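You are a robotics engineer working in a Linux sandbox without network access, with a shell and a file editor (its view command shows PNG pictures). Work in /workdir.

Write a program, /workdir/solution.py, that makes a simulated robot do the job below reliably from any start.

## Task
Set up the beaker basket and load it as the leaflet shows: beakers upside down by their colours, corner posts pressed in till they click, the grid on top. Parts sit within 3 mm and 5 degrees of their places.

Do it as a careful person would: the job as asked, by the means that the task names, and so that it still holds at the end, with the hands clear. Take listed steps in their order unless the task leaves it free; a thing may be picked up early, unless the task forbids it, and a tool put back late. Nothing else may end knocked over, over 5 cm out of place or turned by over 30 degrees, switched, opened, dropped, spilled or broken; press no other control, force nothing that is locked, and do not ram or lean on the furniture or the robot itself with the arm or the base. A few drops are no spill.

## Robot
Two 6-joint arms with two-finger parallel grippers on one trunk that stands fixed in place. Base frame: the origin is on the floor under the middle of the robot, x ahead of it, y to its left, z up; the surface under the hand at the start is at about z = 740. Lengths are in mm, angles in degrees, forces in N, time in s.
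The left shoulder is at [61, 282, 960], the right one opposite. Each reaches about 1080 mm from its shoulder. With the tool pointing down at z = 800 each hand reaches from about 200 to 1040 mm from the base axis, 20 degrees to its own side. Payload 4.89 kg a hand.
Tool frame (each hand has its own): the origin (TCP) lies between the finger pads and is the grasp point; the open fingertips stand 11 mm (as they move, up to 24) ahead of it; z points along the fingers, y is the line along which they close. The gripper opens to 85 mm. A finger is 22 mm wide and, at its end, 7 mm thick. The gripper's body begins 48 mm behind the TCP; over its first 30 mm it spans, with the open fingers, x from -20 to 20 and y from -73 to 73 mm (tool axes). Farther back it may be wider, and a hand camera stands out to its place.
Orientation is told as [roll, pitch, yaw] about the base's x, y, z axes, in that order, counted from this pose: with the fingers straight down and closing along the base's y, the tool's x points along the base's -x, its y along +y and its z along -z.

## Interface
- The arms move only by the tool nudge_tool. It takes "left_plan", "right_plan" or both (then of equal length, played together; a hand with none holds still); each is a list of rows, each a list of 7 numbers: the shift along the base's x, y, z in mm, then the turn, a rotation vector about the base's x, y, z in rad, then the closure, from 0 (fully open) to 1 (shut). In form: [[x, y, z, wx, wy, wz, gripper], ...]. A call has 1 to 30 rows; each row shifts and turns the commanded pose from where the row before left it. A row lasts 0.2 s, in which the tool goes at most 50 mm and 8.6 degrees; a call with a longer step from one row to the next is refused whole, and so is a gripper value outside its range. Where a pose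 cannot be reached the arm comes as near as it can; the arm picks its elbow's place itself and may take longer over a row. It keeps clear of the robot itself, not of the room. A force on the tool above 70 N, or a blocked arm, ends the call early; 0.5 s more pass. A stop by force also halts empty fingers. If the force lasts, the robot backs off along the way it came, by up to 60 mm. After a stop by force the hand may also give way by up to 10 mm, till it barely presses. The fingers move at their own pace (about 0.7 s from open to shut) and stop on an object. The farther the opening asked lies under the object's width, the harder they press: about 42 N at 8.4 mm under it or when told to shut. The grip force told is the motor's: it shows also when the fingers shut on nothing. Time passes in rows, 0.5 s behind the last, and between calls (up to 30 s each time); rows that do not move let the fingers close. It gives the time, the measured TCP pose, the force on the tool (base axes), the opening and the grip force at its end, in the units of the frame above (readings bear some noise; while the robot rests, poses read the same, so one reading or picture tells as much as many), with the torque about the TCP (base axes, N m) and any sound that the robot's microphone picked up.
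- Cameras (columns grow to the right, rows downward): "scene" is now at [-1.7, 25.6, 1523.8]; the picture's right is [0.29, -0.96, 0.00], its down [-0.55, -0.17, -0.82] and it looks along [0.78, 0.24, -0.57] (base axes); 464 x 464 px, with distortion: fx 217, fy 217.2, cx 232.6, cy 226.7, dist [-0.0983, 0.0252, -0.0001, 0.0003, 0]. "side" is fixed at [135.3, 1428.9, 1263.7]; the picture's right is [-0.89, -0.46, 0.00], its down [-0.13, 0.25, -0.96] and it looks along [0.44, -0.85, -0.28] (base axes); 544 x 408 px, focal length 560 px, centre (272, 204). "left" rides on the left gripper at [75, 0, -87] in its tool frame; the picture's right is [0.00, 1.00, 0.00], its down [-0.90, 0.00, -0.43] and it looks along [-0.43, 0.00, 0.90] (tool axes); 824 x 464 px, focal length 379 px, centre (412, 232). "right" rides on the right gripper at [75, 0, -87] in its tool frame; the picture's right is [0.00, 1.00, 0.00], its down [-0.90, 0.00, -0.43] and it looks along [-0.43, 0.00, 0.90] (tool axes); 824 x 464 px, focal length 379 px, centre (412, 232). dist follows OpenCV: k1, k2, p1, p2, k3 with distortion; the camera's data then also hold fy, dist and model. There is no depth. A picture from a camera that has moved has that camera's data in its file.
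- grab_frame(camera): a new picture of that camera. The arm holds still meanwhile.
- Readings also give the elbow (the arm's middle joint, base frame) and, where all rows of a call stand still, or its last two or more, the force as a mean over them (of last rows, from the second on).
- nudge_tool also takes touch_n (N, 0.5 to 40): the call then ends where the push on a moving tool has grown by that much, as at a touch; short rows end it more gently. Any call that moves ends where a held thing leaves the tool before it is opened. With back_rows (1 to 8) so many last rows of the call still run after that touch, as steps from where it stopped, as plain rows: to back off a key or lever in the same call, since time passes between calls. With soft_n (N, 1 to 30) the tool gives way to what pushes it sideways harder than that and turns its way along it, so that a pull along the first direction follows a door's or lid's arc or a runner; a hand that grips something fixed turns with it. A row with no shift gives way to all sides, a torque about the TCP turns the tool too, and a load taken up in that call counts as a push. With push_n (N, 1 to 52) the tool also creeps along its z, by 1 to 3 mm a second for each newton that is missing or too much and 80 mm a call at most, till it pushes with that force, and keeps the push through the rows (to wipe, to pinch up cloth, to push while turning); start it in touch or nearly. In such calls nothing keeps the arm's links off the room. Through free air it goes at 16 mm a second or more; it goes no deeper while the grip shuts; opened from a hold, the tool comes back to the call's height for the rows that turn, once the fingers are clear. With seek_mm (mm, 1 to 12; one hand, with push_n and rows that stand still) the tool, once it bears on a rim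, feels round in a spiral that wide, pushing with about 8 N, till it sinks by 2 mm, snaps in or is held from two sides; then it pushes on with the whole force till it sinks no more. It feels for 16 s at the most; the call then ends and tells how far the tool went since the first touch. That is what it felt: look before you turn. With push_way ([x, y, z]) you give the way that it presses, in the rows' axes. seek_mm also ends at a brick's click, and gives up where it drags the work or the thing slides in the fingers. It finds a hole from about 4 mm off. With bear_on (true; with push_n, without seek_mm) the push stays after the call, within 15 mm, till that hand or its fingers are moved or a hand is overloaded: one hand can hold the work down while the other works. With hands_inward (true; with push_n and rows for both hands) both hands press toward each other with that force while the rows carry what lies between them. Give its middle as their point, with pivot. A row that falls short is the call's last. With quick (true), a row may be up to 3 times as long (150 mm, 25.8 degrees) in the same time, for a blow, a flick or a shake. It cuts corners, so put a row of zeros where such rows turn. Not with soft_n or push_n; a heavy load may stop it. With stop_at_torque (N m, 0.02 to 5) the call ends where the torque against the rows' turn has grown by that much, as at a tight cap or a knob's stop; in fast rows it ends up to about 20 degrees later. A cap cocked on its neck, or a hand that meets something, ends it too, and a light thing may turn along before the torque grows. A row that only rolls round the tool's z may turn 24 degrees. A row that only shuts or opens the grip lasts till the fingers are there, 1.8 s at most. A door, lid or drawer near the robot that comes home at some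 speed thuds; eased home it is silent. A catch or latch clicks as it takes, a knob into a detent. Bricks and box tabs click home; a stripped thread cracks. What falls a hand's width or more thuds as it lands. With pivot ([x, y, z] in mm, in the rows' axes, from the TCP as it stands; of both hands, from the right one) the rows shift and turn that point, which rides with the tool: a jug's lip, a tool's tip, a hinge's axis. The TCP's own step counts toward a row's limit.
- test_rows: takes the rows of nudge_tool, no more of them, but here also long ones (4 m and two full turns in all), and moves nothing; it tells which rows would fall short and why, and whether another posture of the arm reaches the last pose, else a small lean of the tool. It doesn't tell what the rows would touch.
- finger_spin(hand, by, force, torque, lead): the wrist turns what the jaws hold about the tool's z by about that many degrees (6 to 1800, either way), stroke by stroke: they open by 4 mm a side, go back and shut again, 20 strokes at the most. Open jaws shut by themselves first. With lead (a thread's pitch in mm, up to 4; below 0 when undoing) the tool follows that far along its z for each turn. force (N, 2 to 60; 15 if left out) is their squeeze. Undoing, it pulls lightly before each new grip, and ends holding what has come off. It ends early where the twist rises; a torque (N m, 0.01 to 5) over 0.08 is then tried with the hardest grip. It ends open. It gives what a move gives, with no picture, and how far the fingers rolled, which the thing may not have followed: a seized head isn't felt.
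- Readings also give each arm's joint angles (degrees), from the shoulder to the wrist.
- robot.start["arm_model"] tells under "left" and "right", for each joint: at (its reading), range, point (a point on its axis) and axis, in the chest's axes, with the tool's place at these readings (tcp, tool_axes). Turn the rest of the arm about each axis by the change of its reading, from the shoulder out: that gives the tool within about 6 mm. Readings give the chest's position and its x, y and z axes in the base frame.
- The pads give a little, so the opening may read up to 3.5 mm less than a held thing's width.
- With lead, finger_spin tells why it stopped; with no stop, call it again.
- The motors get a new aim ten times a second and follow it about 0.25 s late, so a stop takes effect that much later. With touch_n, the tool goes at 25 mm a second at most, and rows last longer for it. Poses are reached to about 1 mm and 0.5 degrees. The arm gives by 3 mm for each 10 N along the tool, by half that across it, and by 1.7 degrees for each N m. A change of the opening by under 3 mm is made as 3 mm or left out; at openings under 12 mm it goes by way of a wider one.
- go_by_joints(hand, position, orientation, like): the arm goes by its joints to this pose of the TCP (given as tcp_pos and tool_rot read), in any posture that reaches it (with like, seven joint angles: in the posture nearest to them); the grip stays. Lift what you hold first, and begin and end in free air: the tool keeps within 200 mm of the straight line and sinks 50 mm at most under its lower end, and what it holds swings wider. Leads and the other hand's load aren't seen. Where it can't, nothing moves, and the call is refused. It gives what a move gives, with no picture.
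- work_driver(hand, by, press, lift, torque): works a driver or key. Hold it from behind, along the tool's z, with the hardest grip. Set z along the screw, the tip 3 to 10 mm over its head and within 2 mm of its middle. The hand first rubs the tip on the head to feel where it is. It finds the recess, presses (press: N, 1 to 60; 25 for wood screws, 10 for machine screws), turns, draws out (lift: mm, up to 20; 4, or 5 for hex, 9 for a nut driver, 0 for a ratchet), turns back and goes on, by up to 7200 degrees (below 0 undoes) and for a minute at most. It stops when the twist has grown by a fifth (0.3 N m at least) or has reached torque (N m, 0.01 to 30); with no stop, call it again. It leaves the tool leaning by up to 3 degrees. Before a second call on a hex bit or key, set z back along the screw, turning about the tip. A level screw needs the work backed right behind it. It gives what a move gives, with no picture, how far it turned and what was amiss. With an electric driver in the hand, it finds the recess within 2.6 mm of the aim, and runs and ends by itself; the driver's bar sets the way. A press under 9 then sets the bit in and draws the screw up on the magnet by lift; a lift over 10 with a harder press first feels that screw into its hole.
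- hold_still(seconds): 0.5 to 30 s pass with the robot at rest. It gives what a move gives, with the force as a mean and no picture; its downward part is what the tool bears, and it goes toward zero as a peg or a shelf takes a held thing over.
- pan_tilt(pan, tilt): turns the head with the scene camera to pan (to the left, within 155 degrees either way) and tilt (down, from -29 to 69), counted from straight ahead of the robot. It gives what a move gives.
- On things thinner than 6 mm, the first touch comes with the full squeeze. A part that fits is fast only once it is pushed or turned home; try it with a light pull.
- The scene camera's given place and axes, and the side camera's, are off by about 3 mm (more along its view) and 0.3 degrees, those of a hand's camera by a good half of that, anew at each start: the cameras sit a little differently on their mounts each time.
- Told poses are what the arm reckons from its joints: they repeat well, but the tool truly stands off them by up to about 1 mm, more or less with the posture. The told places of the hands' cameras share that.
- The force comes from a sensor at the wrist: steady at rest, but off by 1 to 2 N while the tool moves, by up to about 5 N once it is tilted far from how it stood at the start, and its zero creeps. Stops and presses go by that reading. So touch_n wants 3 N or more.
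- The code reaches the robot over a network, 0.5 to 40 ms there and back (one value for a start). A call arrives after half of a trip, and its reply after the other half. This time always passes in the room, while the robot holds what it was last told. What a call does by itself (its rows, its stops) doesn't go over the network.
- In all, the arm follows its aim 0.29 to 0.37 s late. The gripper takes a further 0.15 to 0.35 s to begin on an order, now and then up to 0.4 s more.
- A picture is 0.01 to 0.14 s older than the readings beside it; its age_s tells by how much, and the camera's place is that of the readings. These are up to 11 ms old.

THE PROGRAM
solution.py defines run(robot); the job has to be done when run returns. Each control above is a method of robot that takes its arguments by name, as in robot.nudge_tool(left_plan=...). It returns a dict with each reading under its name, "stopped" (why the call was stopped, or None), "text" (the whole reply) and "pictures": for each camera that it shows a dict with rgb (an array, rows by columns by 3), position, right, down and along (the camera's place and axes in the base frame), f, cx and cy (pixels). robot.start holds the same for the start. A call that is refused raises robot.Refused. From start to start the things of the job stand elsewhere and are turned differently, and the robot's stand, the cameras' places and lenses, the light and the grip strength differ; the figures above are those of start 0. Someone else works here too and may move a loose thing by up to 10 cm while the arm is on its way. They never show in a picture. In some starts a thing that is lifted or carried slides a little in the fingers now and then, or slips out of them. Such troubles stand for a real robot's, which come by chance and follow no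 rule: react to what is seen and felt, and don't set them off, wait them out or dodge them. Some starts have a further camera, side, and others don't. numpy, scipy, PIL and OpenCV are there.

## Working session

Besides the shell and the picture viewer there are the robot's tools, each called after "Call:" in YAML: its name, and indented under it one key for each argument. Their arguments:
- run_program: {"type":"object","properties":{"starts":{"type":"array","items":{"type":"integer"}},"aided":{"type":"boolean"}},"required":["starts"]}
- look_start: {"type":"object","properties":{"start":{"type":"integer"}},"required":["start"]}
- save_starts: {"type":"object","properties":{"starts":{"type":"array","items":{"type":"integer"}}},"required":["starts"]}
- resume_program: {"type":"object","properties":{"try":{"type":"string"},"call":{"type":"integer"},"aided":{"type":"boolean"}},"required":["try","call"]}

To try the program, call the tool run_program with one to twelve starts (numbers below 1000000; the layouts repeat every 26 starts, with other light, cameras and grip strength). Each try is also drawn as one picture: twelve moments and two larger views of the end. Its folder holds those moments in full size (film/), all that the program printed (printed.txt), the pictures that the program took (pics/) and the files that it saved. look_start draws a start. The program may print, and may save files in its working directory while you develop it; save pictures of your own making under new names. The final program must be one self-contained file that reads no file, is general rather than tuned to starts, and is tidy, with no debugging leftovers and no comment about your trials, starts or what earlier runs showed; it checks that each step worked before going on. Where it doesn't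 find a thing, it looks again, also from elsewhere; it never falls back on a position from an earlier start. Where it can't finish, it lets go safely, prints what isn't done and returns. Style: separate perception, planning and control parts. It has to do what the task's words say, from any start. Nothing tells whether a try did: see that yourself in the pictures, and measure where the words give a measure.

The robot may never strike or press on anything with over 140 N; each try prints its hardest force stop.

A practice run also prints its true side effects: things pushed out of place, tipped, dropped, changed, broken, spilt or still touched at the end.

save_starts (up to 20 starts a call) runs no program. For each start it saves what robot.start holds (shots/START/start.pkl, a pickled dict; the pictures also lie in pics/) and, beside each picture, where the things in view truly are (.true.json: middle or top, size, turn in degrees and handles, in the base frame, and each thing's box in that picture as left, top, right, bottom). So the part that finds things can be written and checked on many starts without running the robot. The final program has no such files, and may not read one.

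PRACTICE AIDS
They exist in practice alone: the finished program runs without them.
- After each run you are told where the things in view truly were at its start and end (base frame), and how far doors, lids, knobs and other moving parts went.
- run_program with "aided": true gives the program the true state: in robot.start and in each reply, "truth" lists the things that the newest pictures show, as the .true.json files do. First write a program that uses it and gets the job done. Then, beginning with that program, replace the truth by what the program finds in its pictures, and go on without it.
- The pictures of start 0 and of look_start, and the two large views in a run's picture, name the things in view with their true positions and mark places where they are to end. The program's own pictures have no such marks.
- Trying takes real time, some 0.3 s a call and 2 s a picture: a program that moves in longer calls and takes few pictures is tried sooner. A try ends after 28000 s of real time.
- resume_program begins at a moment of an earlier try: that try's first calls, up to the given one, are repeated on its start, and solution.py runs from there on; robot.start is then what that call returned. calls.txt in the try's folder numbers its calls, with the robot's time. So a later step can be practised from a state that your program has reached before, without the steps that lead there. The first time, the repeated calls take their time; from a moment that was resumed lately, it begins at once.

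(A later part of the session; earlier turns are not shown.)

```bash
cd /workdir; cat dev/src/33_world* dev/src/35_find*
```

```text
# ---- What is known of the table ----

BASKET_SHADE = box((-112, 112), (-74, 74), (0, RIM - 22))     # too dark to make out a beaker in


class World:
    """Everything that has been seen on the table."""

    def __init__(self):
        self.things = []
        self.doubted = []            # finds that a closer look did not bear out
        self.table = WORK_AREA

    def of_kind(self, kind):
        return [thing for thing in self.things if thing.kind is kind]

    def loose(self, kinds):
        return [thing for thing in self.things if thing.kind in kinds and not thing.placed]

    @property
    def basket(self):
        return self.of_kind(BASKET)[0]

    @property
    def boards(self):
        return [thing for thing in self.things if thing.kind.form == "board"]

    def move_basket(self, pose):
        """Gives the basket a new pose; what has been put into it goes along."""
        change = pose @ inverse(self.basket.pose)
        for thing in self.things:
            if thing.placed or thing.kind is BASKET:
                thing.pose = change @ thing.pose

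    def inset(self, points):
        """How far points lie inside the table's edges."""
        (near, far), (right, left) = self.table
        return np.min([points[:, 0] - near, far - points[:, 0], points[:, 1] - right, left - points[:, 1]], axis=0)

    def is_open_table(self, points):
        free = self.inset(points) > -5
        for leaflet in self.of_kind(LEAFLET):
            free &= leaflet.distance_to(points * (1, 1, 0) + Z * (TABLE_Z + 10)) > 0
        return free

    def ground(self, points):
        """The height of the table or board under each point."""
        heights = np.full(len(points), TABLE_Z)
        for board in self.boards:
            inside = np.all(np.abs(apply(inverse(board.pose), points)[:, :2]) < board.kind.solids[0][2][:2] - 1, 1)
            heights[inside] = TABLE_Z + BOARD_HEIGHT
        return heights

    def settled(self, kind, pose, degrees, depth):
        """The pose made to rest on the table or a board if that takes no more than such a turn and shift."""
        rotation, middle = pose[:3, :3], apply(pose, kind.middle)
        up, level = rotation[2], False
        for ideal in [sign * rest[2] for rest, _, _ in kind.rests for sign in (1, -1)]:
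            if kind.round:
                ideal = unit(up * (1, 1, 0)) * np.hypot(*ideal[:2]) + Z * ideal[2]
            if angle_between(up, ideal) < degrees:
                rotation, level = pose[:3, :3] @ swing(ideal, up), True
        resting = pose_of(middle - rotation @ kind.middle, rotation)
        points = apply(resting, part_balls(kind)[:, :3])
        hover = np.min(points[:, 2] - self.ground(points))
        return (shifted(resting, -Z * hover), level) if abs(hover) < depth else (pose, False)

    def uncluttered(self, view):
        """The view without the floor, the leaflet and the basket, which have white and black in them."""
        pixels = view.sparse_pixels(view.clear)
        top = box(*((low + 5, high - 5) for low, high in self.table), (TABLE_Z - 1, TABLE_Z))
        clutter = np.isinf(view.entry([top], np.eye(4), pixels))
        for kind, bounds in ((LEAFLET, box((-222, 222), (-14, 305), (-60, 8))),
                             (BASKET, box((-117, 117), (-79, 79), (0, RIM)))):
            for thing in self.of_kind(kind):
                clutter |= np.isfinite(view.entry([bounds] + kind.solids[5:], thing.pose, pixels))
        return view.without(pixels[clutter])

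    def unhidden(self, view, kind, pose, ignore=()):
        """The view without the pixels where other things hide a part at this pose."""
        pixels = view.sparse_pixels(view.silhouette(kind.pieces, pose))
        depths = view.entry(kind.solids, pose, pixels)
        pixels, depths = pixels[np.isfinite(depths)], depths[np.isfinite(depths)]
        sight = np.linspace(view.pose[:3, 3], apply(pose, kind.middle), 30)
        hidden = np.zeros(len(pixels), bool)
        for thing in self.things:
            near = np.linalg.norm(sight - thing.middle, axis=1).min() < thing.kind.radius + kind.radius
            if near and thing not in ignore and thing.kind is not LEAFLET:
                solids = thing.kind.solids[thing.kind.form in ("basket", "board", "grid"):]
                if thing.kind is BASKET and kind.form == "beaker":
                    solids = solids + [BASKET_SHADE]
                hidden |= view.entry(solids, thing.pose, pixels) < depths - 1
        return view.without(pixels[hidden])

    def clearance(self, balls, ignore=()):
        """The least gap between balls and things. Gaps to level tops count fourfold, their heights being exact."""
        centres, radii = balls[:, :3], balls[:, 3]
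        least = 4 * np.min(centres[:, 2] - radii - TABLE_Z)
        for thing in self.things:
            near = np.linalg.norm(centres - thing.middle, axis=1) - radii < thing.kind.radius + 40
            if thing in ignore or not near.any():
                continue
            local = apply(inverse(thing.pose), centres[near])
            gaps = [np.min(solid_distance(solid, local) - radii[near]) for solid in thing.kind.solids]
            if thing.kind.form == "board":
                gaps[0] *= 4
            least = min(least, min(gaps) - (8 if thing.kind is LEAFLET else 0))
        return float(least)


# ---- Finding things ----

LOOSE = np.array([8, 8, 6, 8, 8, 8.0])
LEVEL = np.array([8, 8, 0.3, 0.1, 0.1, 5.0])
IN_HAND = np.array([5, 0.3, 5, 0.2, 6, 0.2])        # in the tool's axes: a part slides along the pads
WIDE_TO_FINE = (9.0, 6.0, 4.0, 3.0, 2.0, 1.5)
USUAL_FIT = {"basket": 0.7, "board": 0.5, "divider": 0.7, "beaker": 0.9, "post": 0.72, "grid": 0.7}
PLAUSIBLE, SURE = 0.5, 0.72                         # qualities, as shares of the usual fit


def rated(kind, pose, views):
    support = edge_share(kind, pose, views, sharp=kind.edges is not None)
    return Thing(kind, pose, support * colour_share(kind, pose, views) / USUAL_FIT[kind.form])


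def end_for_end(pose):
    """A post's pose with its two ends swapped."""
    return pose @ pose_of((0, 0, POST_FOOT + POST_SHOULDER), turn(X, 180))


def examine(world, kind, pose, views, ignore=()):
    """Fits a thing of that kind near the pose and rates how well the views bear it out."""
    views = [world.unhidden(view, kind, pose, ignore) for view in views if view.sees(apply(pose, kind.filled))]
    if kind.form in ("basket", "board"):
        pose = fit(kind, pose, views, LEVEL, WIDE_TO_FINE)
        if kind.edges is not None:
            pose = fit(kind, pose, views, LEVEL, (2.2, 1.6, 1.2), sharp=True)
        return rated(kind, levelled(pose), views)
    resting, level = world.settled(kind, pose, 3.0, 6.0)
    if level:
        pose = fit(kind, resting, views, LEVEL, WIDE_TO_FINE[:-1])
    best = rated(kind, fit(kind, pose, views, LOOSE, WIDE_TO_FINE[level:]), views)
    if level and mismatch(kind, pose, best.pose)[0] > 3:
        flat = rated(kind, pose, views)
        best = flat if flat.quality > best.quality - 0.12 else best
    if kind is POST:
        turned = rated(kind, fit(kind, end_for_end(best.pose), views, LOOSE / 4, WIDE_TO_FINE[3:]), views)
        best = max(best, turned, key=quality_of)
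    return replace(best, pose=world.settled(kind, best.pose, 2.0, 3.0)[0])


def quality_of(thing):
    return thing.quality


def overlap(first, second):
    """Whether two things would have to lie in the same place."""
    leeway = 8.0 if first.kind is second.kind and not first.kind.round else 1.0
    return bool(np.mean(first.distance_to(apply(second.pose, second.kind.filled)) < leeway) > 0.3)


def detect(world, kind, views, area, count):
    """Up to count new things of a kind that rest on the table or a board within an area, the surest first."""
    if kind.colour in ("white", "black"):
        views = [world.uncluttered(view) for view in views]
    support = TABLE_Z if kind.form in ("basket", "board") else TABLE_Z + 5
    rough = [pose for _, pose in scan(kind, views, area, kind.rests, (support,), 2 * count + 8, world.is_open_table)]
    return best_finds(world, kind, rough, views, count)


def best_finds(world, kind, guesses, views, count):
    """Examines guessed poses and keeps the best of those that are new."""
    def credit(thing):
        doubts = sum(other.kind is kind and np.linalg.norm(other.middle - thing.middle) < 15 for other in world.doubted)
        return thing.quality - 0.15 * doubts

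    known = [other for other in world.things if other.kind.form != "board" or kind.form == "board"]
    found = [examine(world, kind, pose, views) for pose in guesses
             if not any(overlap(other, Thing(kind, pose)) for other in known)]
    things = []
    for thing in sorted(found, key=credit, reverse=True):
        if credit(thing) >= PLAUSIBLE and not any(overlap(other, thing) for other in known + things):
            things.append(thing)
    return things[:count]


def identify_boards(world):
    """Tells the boards apart by what stands on them; their clips lie under the dividers or toward the robot."""
    marks = world.loose((LONG_DIVIDER, GRID))
    boards = sorted(world.boards, key=lambda board: sum(distance(board.pose, mark.pose) for mark in marks))
    for board in boards:
        dividers = [thing for thing in world.loose((LONG_DIVIDER, SHORT_DIVIDER))
                    if board.distance_to(thing.middle[None])[0] < 35]
        offsets = [apply(inverse(board.pose), thing.middle)[1] for thing in dividers]
        if max(offsets, key=abs) > 0 if offsets else board.pose[0, 1] < 0:
            board.pose = board.pose @ pose_of(rotation=turn(Z, 180))
        bears_marks = board is boards[0] and any(distance(board.pose, mark.pose) < 220 for mark in marks)
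        board.kind = GRID_BOARD if bears_marks else BEAKER_BOARD


def find_table(views, cell=5.0):
    """The table top's extents about the work area."""
    xs, ys = (np.arange(low - 100, high + 150, cell) for low, high in WORK_AREA)
    plane = np.stack(np.meshgrid(xs, ys, [TABLE_Z], indexing="ij"), -1)[:, :, 0]
    top = np.max([sample((view.shows("beige") + view.shows("teal")) * view.clear, view.project(plane)[0])
                  for view in views], axis=0)
    top = cv2.morphologyEx((cv2.blur(top, (3, 3)) > 0.5).astype(np.uint8), cv2.MORPH_OPEN, np.ones((5, 5), np.uint8))
    labels = cv2.connectedComponents(top)[1]
    top = labels == 1 + np.argmax(np.bincount(labels.ravel(), minlength=2)[1:])
    rows, columns = np.flatnonzero(top.sum(1) * cell > 200), np.flatnonzero(top.sum(0) * cell > 150)
    if not len(rows) or not len(columns):
        return WORK_AREA
    return (xs[rows[0]], xs[rows[-1]]), (ys[columns[0]], ys[columns[-1]])


def area_around(point, reach):
    return (point[0] - reach, point[0] + reach), (point[1] - reach, point[1] + reach)


def is_within(area, point):
    return all(low <= value <= high for (low, high), value in zip(area, point))


def levelled(pose, z=TABLE_Z):
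    return pose_of((*pose[:2, 3], z), turn(Z, heading(pose[:3, 0])))


def calibrate(camera, views, basket_pose, basket_known):
    """Finds the camera's mounting error from views of the basket; returns the basket's pose, or None."""
    matches = []
    for view in views:
        pose = fit(BASKET, basket_pose, [view], np.array([8, 8, 4, 0.5, 0.5, 3]), (8.0, 5.0, 3.0, 2.0))
        pose = fit(BASKET, pose, [view], np.array([3, 3, 3, 0.5, 0.5, 1]), (2.2, 1.6, 1.2), sharp=True)
        if edge_share(BASKET, pose, [view], sharp=True) > 0.5:
            matches.append(match_edges(BASKET, pose, view, 2.0, sharp=True))
    if len(matches) < (1 if basket_known else 3):
        return None
    basket_slack = np.array([0.02, 0.02, 0.02, 1e-4, 1e-4, 1e-4] if basket_known else [10, 10, 0.15, 3e-4, 3e-4, 0.1])
    camera_slack = np.array([1.0, 1.0, 1.0, 0.001, 0.001, 0.001])

    def unpack(state):
        return displaced(np.eye(4), state[:6] * camera_slack), displaced(basket_pose, state[6:] * basket_slack)

    def errors(state):
        correction, pose = unpack(state)
        return np.concatenate([m.errors(pose, m.view.told @ correction) for m in matches] + [state])

    solution = least_squares(errors, np.zeros(12), loss="soft_l1", f_scale=0.5)
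    if np.median(np.abs(solution.fun)) > 0.55:
        return None
    camera.correction, pose = unpack(solution.x)
    return pose


def registered(view, basket_pose):
    """The view with its camera adjusted so that it shows the basket exactly at that pose."""
    view = copy.copy(view)
    view.camera = copy.copy(view.camera)
    calibrate(view.camera, [view], basket_pose, basket_known=True)
    return view


def examine_level(world, thing, views, slack=LEVEL):
    """Like examine, for a known thing that has kept its height and tilt."""
    views = [world.unhidden(view, thing.kind, thing.pose, [thing]) for view in views]
    return rated(thing.kind, fit(thing.kind, thing.pose, views, slack, WIDE_TO_FINE[1:]), views)


def in_sight(world, thing, view):
    """The share of a thing that a view shows."""
    return world.unhidden(view, thing.kind, thing.pose, [thing]).sees(apply(thing.pose, thing.kind.filled))


def is_still_there(world, thing, view):
    """Whether a view from just above a thing bears out its pose."""
    if in_sight(world, thing, view) < 0.15:
        return True
    seen = examine_level(world, thing, [view], LEVEL / 3)
    return seen.quality >= PLAUSIBLE and mismatch(thing.kind, thing.pose, seen.pose)[0] < 3.5


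def misplaced(world, part, views):
    """What is seen of a part that should sit in the basket at its pose; None if it sits right."""
    seen = max(examine_level(world, part, views), examine(world, part.kind, part.pose, views, [part]),
               key=lambda thing: thing.quality - 0.22 * (angle_between(thing.pose[:3, 2], Z) > 0.5
                                                         or abs(thing.middle[2] - part.middle[2]) > 1.5))
    apart, turned = mismatch(part.kind, part.pose, seen.pose)
    leeway = 2.3 if part.kind.form == "beaker" else 3.0
    return seen if apart > leeway or turned > 3.5 or seen.quality < 0.7 * PLAUSIBLE else None


def measure_hold(kind, tool, hold, view):
    """A carried part's pose in the tool's frame: as it was, unless the view shows that it has slid."""
    before = tool @ hold
    after = fit(kind, before, [view], IN_HAND, (14.0,) + WIDE_TO_FINE, axes=tool[:3, :3])
    old, new = (apply(pose, kind.filled) for pose in (before, after))
    if np.abs(new - old).max() < 1.2 or np.abs(view.project(new)[0] - view.project(old)[0]).max() < 2.0:
        return hold
    borne_out = rated(kind, after, [view]).quality > max(0.3, rated(kind, before, [view]).quality - 0.03)
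    return inverse(tool) @ after if borne_out else hold


def find_leaflet(views):
    found = scan(LEAFLET, views, ((900.0, 1300.0), WORK_AREA[1]), LEAFLET.rests, (TABLE_Z,), 1)
    return Thing(LEAFLET, found[0][1], found[0][0]) if found and found[0][0] > 0.4 else None


def read_leaflet(leaflet, view):
    """The colour that the leaflet's view from above gives to each cell, or None if it is unclear."""
    spot = np.vstack([circle(radius, 0, 8) for radius in (2, 4.5)])
    spots = np.array([PLAN_VIEW_MIDDLE + np.array([*cell, 0]) * PLAN_VIEW_SCALE + spot for cell in CELLS])
    tint = (view.shows("red") - view.shows("blue")) * view.clear
    readings = [sample(tint, view.project(apply(leaflet.pose, spots + shift))[0]).mean(1)
                for shift in lattice(range(-10, 11, 2), range(-10, 11, 2), (0,))]
    clearest = max(readings, key=lambda reading: np.abs(reading).min())
    if np.abs(clearest).min() < 0.12:
        return None
    return ["red" if value > 0 else "blue" for value in clearest]
```

```bash
cd /workdir; cat dev/src/40_planning* dev/src/50_control*
```

```text
# ======================================================================================
# Planning
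# ======================================================================================

LEAST_GAP = 2.5
TRAVEL_GAP = 12.0
ARM_GAP = 55.0
CAMERA_IN_TOOL = np.array([75.0, 0.0, -87.0])
SIGHT_IN_TOOL = unit([-0.33, 0.0, 0.94])            # the middle of the view that the fingers leave free
PARKED = {"left": pose_of((470, 520, 1050), TOOL_DOWN), "right": pose_of((470, -480, 1050), TOOL_DOWN)}


@dataclass(eq=False)
class Grasp:
    hold: np.ndarray
    width: float                 # of the part between the fingers
    opening: float               # before gripping and after letting go
    squeeze: float               # how far under the width the fingers are sent
    cost: float

    def fits(self, opening):
        """Whether the shut fingers' opening tells of the part between them."""
        return max(self.width - 5, 1.5) < opening < self.width + min(4, 0.2 * self.width + 0.3)


def make_grasp(tip_middle, lean, width, opening, cost, squeeze=9.0):
    """A grasp across the part's y with the fingertips' middle at the given point of the part."""
    rotation = tool_rotation(0, lean)
    tool = pose_of(np.asarray(tip_middle) - rotation[:, 2] * fingertip(width), rotation)
    return Grasp(inverse(tool), width, opening, squeeze, cost)


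def tip_reaching(x, z, lowest, lean):
    """Where the fingertips' middle is if the fingers run through (x, z) and reach down to lowest."""
    sine, cosine = np.sin(np.radians(lean)), np.cos(np.radians(lean))
    beyond = (z - lowest - 11 * abs(sine)) / cosine
    return np.array([x + beyond * sine, 0, z - beyond * cosine])


def side_grasp(lean, along, depth, width, cost):
    """A grasp on a lying post: the fingertips' lowest corner passes its axis by depth, at that place along it."""
    sign, across = np.sign(lean), turn(Y, -lean) @ X
    corner = np.array([sign * depth, 0, along])
    return make_grasp(corner - 11 * sign * across * (1 if abs(lean) <= 90 else -1), lean, width, round(width + 12), cost)


@lru_cache(maxsize=None)
def grasps_for(kind):
    """The grasps with which a part can be put into the basket."""
    steep = (0, 12, -12, 24, -24)
    if kind.form == "divider":
        places = (0,) if kind is LONG_DIVIDER else (-22, 22)
        return [make_grasp(tip_reaching(x, 48, 37, lean), lean, 4, 24, abs(lean) / 6) for x in places for lean in steep]
    if kind.form == "grid":
        return [make_grasp(tip_reaching(0, 19, 9, lean), lean, 12, 34, abs(lean) / 6) for lean in steep + (36, -36)]
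    if kind.form == "beaker":
        return [make_grasp(tip_reaching(0, 72, 60, lean), lean, 46, 64, (lean / 22) ** 2, squeeze=7.0)
                for lean in steep + (34, -34, 45, -45, 56, -56, 68, -68)]
    return ([make_grasp(tip_reaching(0, 7, -8, lean), lean, 18, 34, abs(lean) / 12) for lean in steep]
            + [side_grasp(sign * lean, lean / 8, 7.4, 18, 1 + abs(lean - 45) / 30)
               for lean, sign in itertools.product((36, 45, 54, 63), (1, -1))])


@lru_cache(maxsize=None)
def spare_grasps(kind):
    """Further grasps, only good for moving a part that lies awkwardly to a better place."""
    if kind.form == "beaker":
        by_mouth = [make_grasp((4 * np.sign(lean), 0, 24), lean, 56, 76, 6, squeeze=6.0) for lean in (130, -130)]
        return by_mouth + [make_grasp((12 * sign, 0, 45), 90 * sign, 52, 72, 3, squeeze=6.0) for sign in (1, -1)]
    if kind.form != "post":
        return []
    ways = [(lean, along, depth, 18, 2 + abs(along - lean / 8) / 8 + (7.4 - depth) / 2) for depth in (7.4, 3.5)
            for lean, along in ((45, 13), (63, 17), (90, -9), (90, 1), (90, 11), (90, 21), (90, 30), (130, -13))]
    ways += [(90, -20, 6, 9.5, 5), (90, 41, 6, 7.5, 5), (130, -24, 6, 9.5, 5), (50, 22, 6, 7.5, 5)]
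    return [side_grasp(sign * lean, *rest) for lean, *rest in ways for sign in (1, -1)]


PRESS_GRASPS = [make_grasp(tip_reaching(0, POST_SHOULDER + 4, POST_SHOULDER + 3.5, lean), lean, 7.5, 24, abs(lean))
                for lean in (0, 8, -8, 16, -16)]


def equivalent_poses(kind, pose):
    """The poses that differ from this one only by the part's symmetry."""
    if not kind.round:
        return [pose, pose @ pose_of(rotation=turn(Z, 180))]
    axis = pose[:3, 2]
    tilt = angle_between(axis, Z)
    base = turn(Z, heading(axis)) @ turn(Y, tilt)
    spins = range(0, 360, 12) if abs(tilt - 90) > 35 else (0, 180, 12, -12, 168, 192, 25, -25, 155, 205)
    return [pose_of(pose[:3, 3], base @ turn(Z, spin)) for spin in spins]


def carried(balls, pose):
    return np.c_[apply(pose, balls[:, :3]), balls[:, 3]]


def ball_gap(first, second):
    return float(np.min(np.linalg.norm(first[:, None, :3] - second[:, :3], axis=2) - first[:, None, 3] - second[:, 3]))


def robot_balls(side, tool, joints, opening):
    return np.vstack([carried(hand_balls(round(opening)), tool), arm_balls(side, joints)])


def backed_off(tool, length):
    """The tool moved as steeply upward as it can without the pads leaving their planes."""
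    return shifted(tool, unit(Z - tool[:3, 1] * tool[2, 1]) * length)


def sightings(yaw, lean, reach):
    """Viewing options for Planner.vantage near a wished one."""
    return [(abs(more_yaw) / 20 + more_lean / 11 + (factor - 1) * 9, yaw + more_yaw, lean + more_lean, reach * factor)
            for more_yaw, more_lean, factor in itertools.product(
                (0, 20, -20, 45, -45, 75, -75), (0, 10, 20, 30, 42), (1.0, 1.25, 1.6))]


def sightings_along(side, target, direction):
    """Viewing options for Planner.vantage that look from the side, best along a level direction."""
    offset = heading(target - shoulder_of(side)) - heading(direction)
    return [(7 * (1 - abs(np.cos(np.radians(offset + yaw)))) + abs(yaw) / 100 + abs(lean - 32) / 15 + reach / 70,
             yaw, lean, reach)
            for yaw, lean, reach in itertools.product(range(-90, 91, 15), (15, 32, 45), (250, 320, 400, 500))]


def posture_cost(joints):
    return abs(joints[5]) / 110 + max(0, 32 - joints[2]) / 12 + max(0, abs(joints[4] - 90) - 40) / 10


@dataclass(eq=False)
class Stance:
    """A tool pose that holds a part where it stands or is to stand, and how far to lift from there."""
    tool: np.ndarray
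    lift: float
    opening: float
    cost: float


@dataclass(eq=False)
class Transfer:
    thing: Thing
    side: str
    grasp: Grasp
    pick: Stance
    place: Stance
    seat: object                 # None if the part is only put down elsewhere, to be taken anew
    cost: float


@dataclass(eq=False)
class Seat:
    """Where a part belongs, in the basket's frame."""
    kind: Kind
    pose: np.ndarray
    part: Thing = None
    clicked: bool = False

    @property
    def done(self):
        return self.part is not None and (self.clicked or self.kind is not POST)


class Planner:
    def __init__(self, world):
        self.world = world

    def gap(self, side, tool, joints, opening, ignore=(), load=None):
        """The least gap between the arm, with the balls of a load in its tool's frame, and the things."""
        balls = [robot_balls(side, tool, joints, opening)]
        if load is not None:
            balls.append(carried(load, tool))
        return self.world.clearance(np.vstack(balls), ignore)

    def travel_height(self, ignore):
        """The height at which a carried part clears the things that stand about."""
        tops = [apply(thing.pose, part_balls(thing.kind)[:, :3])[:, 2].max() for thing in self.world.things
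                if thing.kind is not LEAFLET and thing not in ignore]
        return max(tops + [TABLE_Z + BOARD_HEIGHT + BEAKER_HEIGHT]) + TRAVEL_GAP + 4

    def stance(self, side, kind, pose, grasp, ignore, lift, near=None):
        """The best way for that hand to hold the part at this pose with this grasp, or None."""
        options = []
        for variant in equivalent_poses(kind, pose):
            tool = variant @ inverse(grasp.hold)
            if tool[2, 2] > -0.33:
                continue
            joints = solve_joints(side, tool)
            raised = None if joints is None else solve_joints(side, shifted(tool, Z * lift))
            if raised is not None:
                cost = (posture_cost(joints) + posture_cost(raised)) / 2 + 5 * abs(tool[2, 1])
                options.append((cost + (0 if near is None else turn_between(tool, near) / 10), tool, joints))
        best = None
        for cost, tool, joints in sorted(options, key=lambda option: option[0]):
            if best is not None and cost >= best.cost:
                break
            shut = self.gap(side, tool, joints, grasp.width, ignore)
            for opening, penalty in ((grasp.opening, 0.0), (round((grasp.opening + grasp.width) / 2), 2.0)):
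                if shut < LEAST_GAP or (best is not None and cost + penalty >= best.cost):
                    break
                sweep = [carried(hand_balls(opening), backed_off(tool, up)) for up in (0, 20, 45)]
                gap = min(shut, self.world.clearance(np.vstack(sweep), ignore))
                total = cost + penalty + 0.7 * max(0, 9 - gap)
                if gap >= LEAST_GAP and (best is None or total < best.cost):
                    best = Stance(tool, lift, opening, total)
        return best

    def stances(self, kind, pose, ignore, among=None):
        """The best stance for each hand and grasp that has one."""
        lift = max(45.0, self.travel_height(ignore) - apply(pose, part_balls(kind)[:, :3])[:, 2].min())
        keys = itertools.product(SIDES, grasps_for(kind)) if among is None else among
        found = {(side, grasp): self.stance(side, kind, pose, grasp, ignore, lift) for side, grasp in keys}
        return {key: stance for key, stance in found.items() if stance is not None}

    def transfer(self, things, seats):
        """The easiest move of one of the things to one of the seats, else to a place on the way there."""
        picks = {thing: self.stances(thing.kind, thing.pose, [thing]) for thing in things}
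        places = {}
        for seat in seats:
            goal = Thing(seat.kind, self.world.basket.pose @ seat.pose)
            in_the_way = [thing for thing in things if np.linalg.norm(thing.middle - goal.middle) < 25]
            places[seat] = self.stances(seat.kind, goal.pose, things if len(things) == 1 else in_the_way)
        direct = [Transfer(thing, *key, pick, places[seat][key], seat, key[1].cost + pick.cost + places[seat][key].cost)
                  for thing, seat in itertools.product(things, seats) if thing.kind is seat.kind
                  for key, pick in picks[thing].items() if key in places[seat]]
        if direct:
            hardness = {seat: min([key[1].cost + stance.cost for key, stance in places[seat].items()], default=0)
                        for seat in seats}
            return min(direct, key=lambda move: move.cost - 1.2 * hardness[move.seat])
        for thing in things:
            finals = {key: stance for seat in seats if seat.kind is thing.kind for key, stance in places[seat].items()}
            spare = self.stances(thing.kind, thing.pose, [thing], itertools.product(SIDES, spare_grasps(thing.kind)))
            move = self.relay(thing, picks[thing] | spare, finals) if (picks[thing] or spare) and finals else None
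            if move is not None:
                return move
        return None

    def free_places(self, thing, margin):
        """Points on the table or a board with room for the thing, the handiest first."""
        (near, far), (right, left) = self.world.table
        points = lattice(np.arange(near, min(far, 950), 22), np.arange(right, left, 22), (TABLE_Z,))
        room = (30 if thing.kind.form == "beaker" else thing.kind.radius) + margin
        free = self.world.inset(points) > room + 20
        for other in self.world.things:
            solids = other.kind.solids
            if other.kind.form == "board":
                inset = np.min(solids[0][2][:2] - np.abs(apply(inverse(other.pose), points)[:, :2]), axis=1)
                free &= np.abs(inset) > room - margin / 2
                points[inset > 0, 2] += BOARD_HEIGHT
                solids = solids[1:]
            if other is not thing:
                local = apply(inverse(other.pose), points * (1, 1, 0) + Z * (TABLE_Z + 16))
                free &= np.min([solid_distance(solid, local) for solid in solids], axis=0) > room
        points = points[free]
        stretch = np.max([np.linalg.norm(points - shoulder_of(side), axis=1) for side in SIDES], axis=0)
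        return points[np.argsort(np.maximum(stretch, 870) + 0.15 * np.linalg.norm(points - thing.middle, axis=1))]

    def relay(self, thing, picks, finals):
        """A move to a free place from which one of the final stances' grasps can take the thing."""
        kind = thing.kind
        upturned = kind.form == "beaker" and thing.pose[2, 2] < -0.6
        rest, height, _ = kind.rests[1 if upturned else 0]
        yaws = (0,) if kind.form == "beaker" and not upturned else range(0, 360, 30)
        moves, tried = [], []
        for place in itertools.chain(*(self.free_places(thing, margin) for margin in (24, 8))):
            if any(np.linalg.norm(place - other) < 35 for other in tried):
                continue
            tried.append(place)
            for yaw in yaws:
                pose = pose_of(place + Z * height, turn(Z, yaw) @ rest)
                pose = shifted(pose, (place - apply(pose, kind.middle)) * (1, 1, 0))
                onward = self.stances(kind, pose, [thing], finals)
                if onward:
                    later = min(key[1].cost + stance.cost + finals[key].cost for key, stance in onward.items())
                    moves += [Transfer(thing, *key, picks[key], stance, None,
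                                       key[1].cost + picks[key].cost + stance.cost + later)
                              for key, stance in self.stances(kind, pose, [thing], picks).items()]
            if (moves and len(tried) >= 5) or len(tried) >= 40:
                break
        return min(moves, key=lambda move: move.cost, default=None)

    def vantage(self, side, target, options, ignore=(), other_arm=None):
        """The best tool pose from which the camera sees the target, or None.

        Each option is (cost, yaw away from the arm's own direction, lean, distance).
        """
        outward = heading(target - shoulder_of(side))
        best = None
        for cost, yaw, lean, reach in sorted(options):
            if best is not None and cost >= best[0]:
                break
            rotation = tool_rotation(outward + yaw, lean)
            tool = pose_of(target - rotation @ (CAMERA_IN_TOOL + SIGHT_IN_TOOL * reach), rotation)
            joints = solve_joints(side, tool)
            if joints is None or self.gap(side, tool, joints, FULL_OPENING) < 2 * TRAVEL_GAP:
                continue
            sight = np.c_[np.linspace(target, apply(tool, CAMERA_IN_TOOL), 30), np.zeros(30)]
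            cost += 6 * (self.world.clearance(sight[2:], ignore) < 4)
            if other_arm is not None:
                if ball_gap(robot_balls(side, tool, joints, FULL_OPENING), other_arm) < ARM_GAP:
                    continue
                cost += 6 * (ball_gap(sight[5:], other_arm) < 10)
            if best is None or cost < best[0]:
                best = (cost, tool)
        return None if best is None else best[1]

    def route(self, side, start, goal, opening, load, other_arm):
        """Closely spaced tool poses from start to goal that keep clear of things and the other arm, or None."""
        def gap_at(tool, joints):
            apart = ball_gap(robot_balls(side, tool, joints, opening), other_arm)
            return min(self.gap(side, tool, joints, opening, load=load), apart - 15)

        def swept(stops):
            angles = [solve_joints(side, stop, 6.0) for stop in stops]
            if any(joints is None for joints in angles):
                return None
            path = []
            for first, second, a, b in zip(stops, stops[1:], angles, angles[1:]):
                count = 1 + int(max(distance(first, second) / 12, np.abs(b - a).max() / 3))
                for joints in np.linspace(a, b, count + 1)[1:]:
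                    tool = arm_chain(side, joints)[0]
                    allowed = min(TRAVEL_GAP, *(gap - 1.5 + distance(tool, end) / 8 for end, gap in ends))
                    if gap_at(tool, joints) < allowed:
                        return None
                    path.append(tool)
            return path

        def drawn_in(tool, up, back):
            return shifted(tool, Z * up + unit((shoulder_of(side) - tool[:3, 3]) * (1, 1, 0)) * back)

        if solve_joints(side, start, 6.0) is None or solve_joints(side, goal, 6.0) is None:
            return None
        ends = [(end, gap_at(end, solve_joints(side, end, 6.0))) for end in (start, goal)]
        detours = [[]] + [[drawn_in(end, up, back) for end in (start, goal)] for up, back in
                          ((25, 0), (30, 30), (60, 0), (70, 60), (110, 0), (130, 120), (60, 200), (200, 250))]
        return next((path for via in detours if (path := swept([start, *via, goal])) is not None), None)


# ======================================================================================
# Control
# ======================================================================================

MAX_ROWS = 30
ARM_GIVE = 0.4                                      # mm for each newton along the tool


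class Trouble(Exception):
    """A step did not go as planned."""


class Hand:
    """Moves one arm and keeps track of the pose that it has been told to take."""

    def __init__(self, robot, side, readings):
        self.robot, self.side, self.readings = robot, side, readings
        self.camera = Camera()
        self.aim = self.tool
        self.opening = FULL_OPENING
        self.sounds = []

    def reading(self, name):
        return self.readings[f"{self.side}_{name}"]

    @property
    def tool(self):
        rotation = Rotation.from_euler("xyz", self.reading("tool_rot"), degrees=True).as_matrix()
        return pose_of(self.reading("tcp_pos"), rotation @ TOOL_DOWN)

    @property
    def width(self):
        return float(self.reading("grip_width"))

    def balls(self):
        return robot_balls(self.side, self.tool, np.delete(self.reading("joint angles"), 2), self.width)

    def send(self, poses, **options):
        """Sends one row for each pose; returns why the arm stopped early, or None."""
        closure = float(np.clip(1 - self.opening / FULL_OPENING, 0, 1))
        for first in range(0, len(poses), MAX_ROWS):
            batch = [self.aim] + poses[first:first + MAX_ROWS]
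            rows = [[*map(float, step_between(a, b)), closure] for a, b in zip(batch, batch[1:])]
            try:
                reply = self.robot.nudge_tool(**{self.side + "_plan": rows}, **options)
            except self.robot.Refused as refusal:
                raise Trouble(f"a move was refused: {refusal}") from refusal
            self.readings.update(reply)
            self.sounds.append(str(reply.get("heard")))
            if reply["stopped"]:
                self.aim = self.tool if "measured" in reply["stopped"] else self.nearest_on(batch)
                if "left the tool" in reply["stopped"]:
                    raise Trouble("the part slipped out of the fingers")
                return reply["stopped"]
            self.aim = batch[-1]
        return None

    def nearest_on(self, poses):
        """Where on a path the tool was stopped."""
        tool = self.tool
        fine = [displaced(a, step_between(a, b) * share) for a, b in zip(poses, poses[1:])
                for share in np.linspace(0, 1, 3 + int(distance(a, b) / 0.2 + turn_between(a, b) / 0.1))]
        nearest = min(fine, key=lambda pose: distance(pose, tool) + 2 * turn_between(pose, tool))
        return nearest if distance(nearest, tool) < 4 and turn_between(nearest, tool) < 2 else tool

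    def paced(self, path, pace):
        """Row ends along a path, at most pace mm (and a like turn) apart."""
        path = [self.aim] + list(path)
        lengths = [max(distance(a, b), 5.6 * turn_between(a, b), 1e-6) for a, b in zip(path, path[1:])]
        ends = np.concatenate([[0], np.cumsum(lengths)])
        rows = []
        for station in np.linspace(0, ends[-1], int(np.ceil(ends[-1] / pace)) + 1)[1:]:
            index = min(int(np.searchsorted(ends, station)) - 1, len(lengths) - 1)
            share = (station - ends[index]) / lengths[index]
            rows.append(displaced(path[index], step_between(path[index], path[index + 1]) * share))
        return rows

    def follow(self, path, pace=42.0):
        """Moves through free air and comes to rest."""
        stopped = self.send(self.paced(path, pace) + [path[-1]] * 2)
        if stopped:
            raise Trouble(stopped)
        error = step_between(self.aim, self.tool)
        if np.linalg.norm(error[:3]) > 5 or np.linalg.norm(error[3:]) > 0.04:
            self.aim = self.tool
            raise Trouble(f"the {self.side} hand fell short of its aim")
        self.aim = displaced(self.aim, 0.3 * error)

    def feel(self, goal, force, pace):
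        """Moves in a straight line until the push has grown by force; tells whether it did."""
        return self.send(self.paced([goal], pace), touch_n=force) is not None

    def press(self, force):
        """Bears straight down with that force and eases off again; let_go has to follow."""
        self.send([self.aim] * 4, push_n=force, push_way=[0, 0, -1])
        self.send([shifted(self.aim, Z * ARM_GIVE * force)] * 3)

    def let_go(self, opening):
        self.set_opening(opening)
        self.aim = self.tool

    def heard_click(self):
        return any(word in sound for sound in self.sounds for word in ("snap", "click"))

    def set_opening(self, opening):
        self.opening = max(0.0, opening)
        self.send([self.aim] * 3)

    def look(self, other):
        picture = self.robot.grab_frame(camera=self.side)["pictures"][self.side]
        return View(picture, self.camera, [(hand.tool, hand.width) for hand in (self, other)], other.balls())
```

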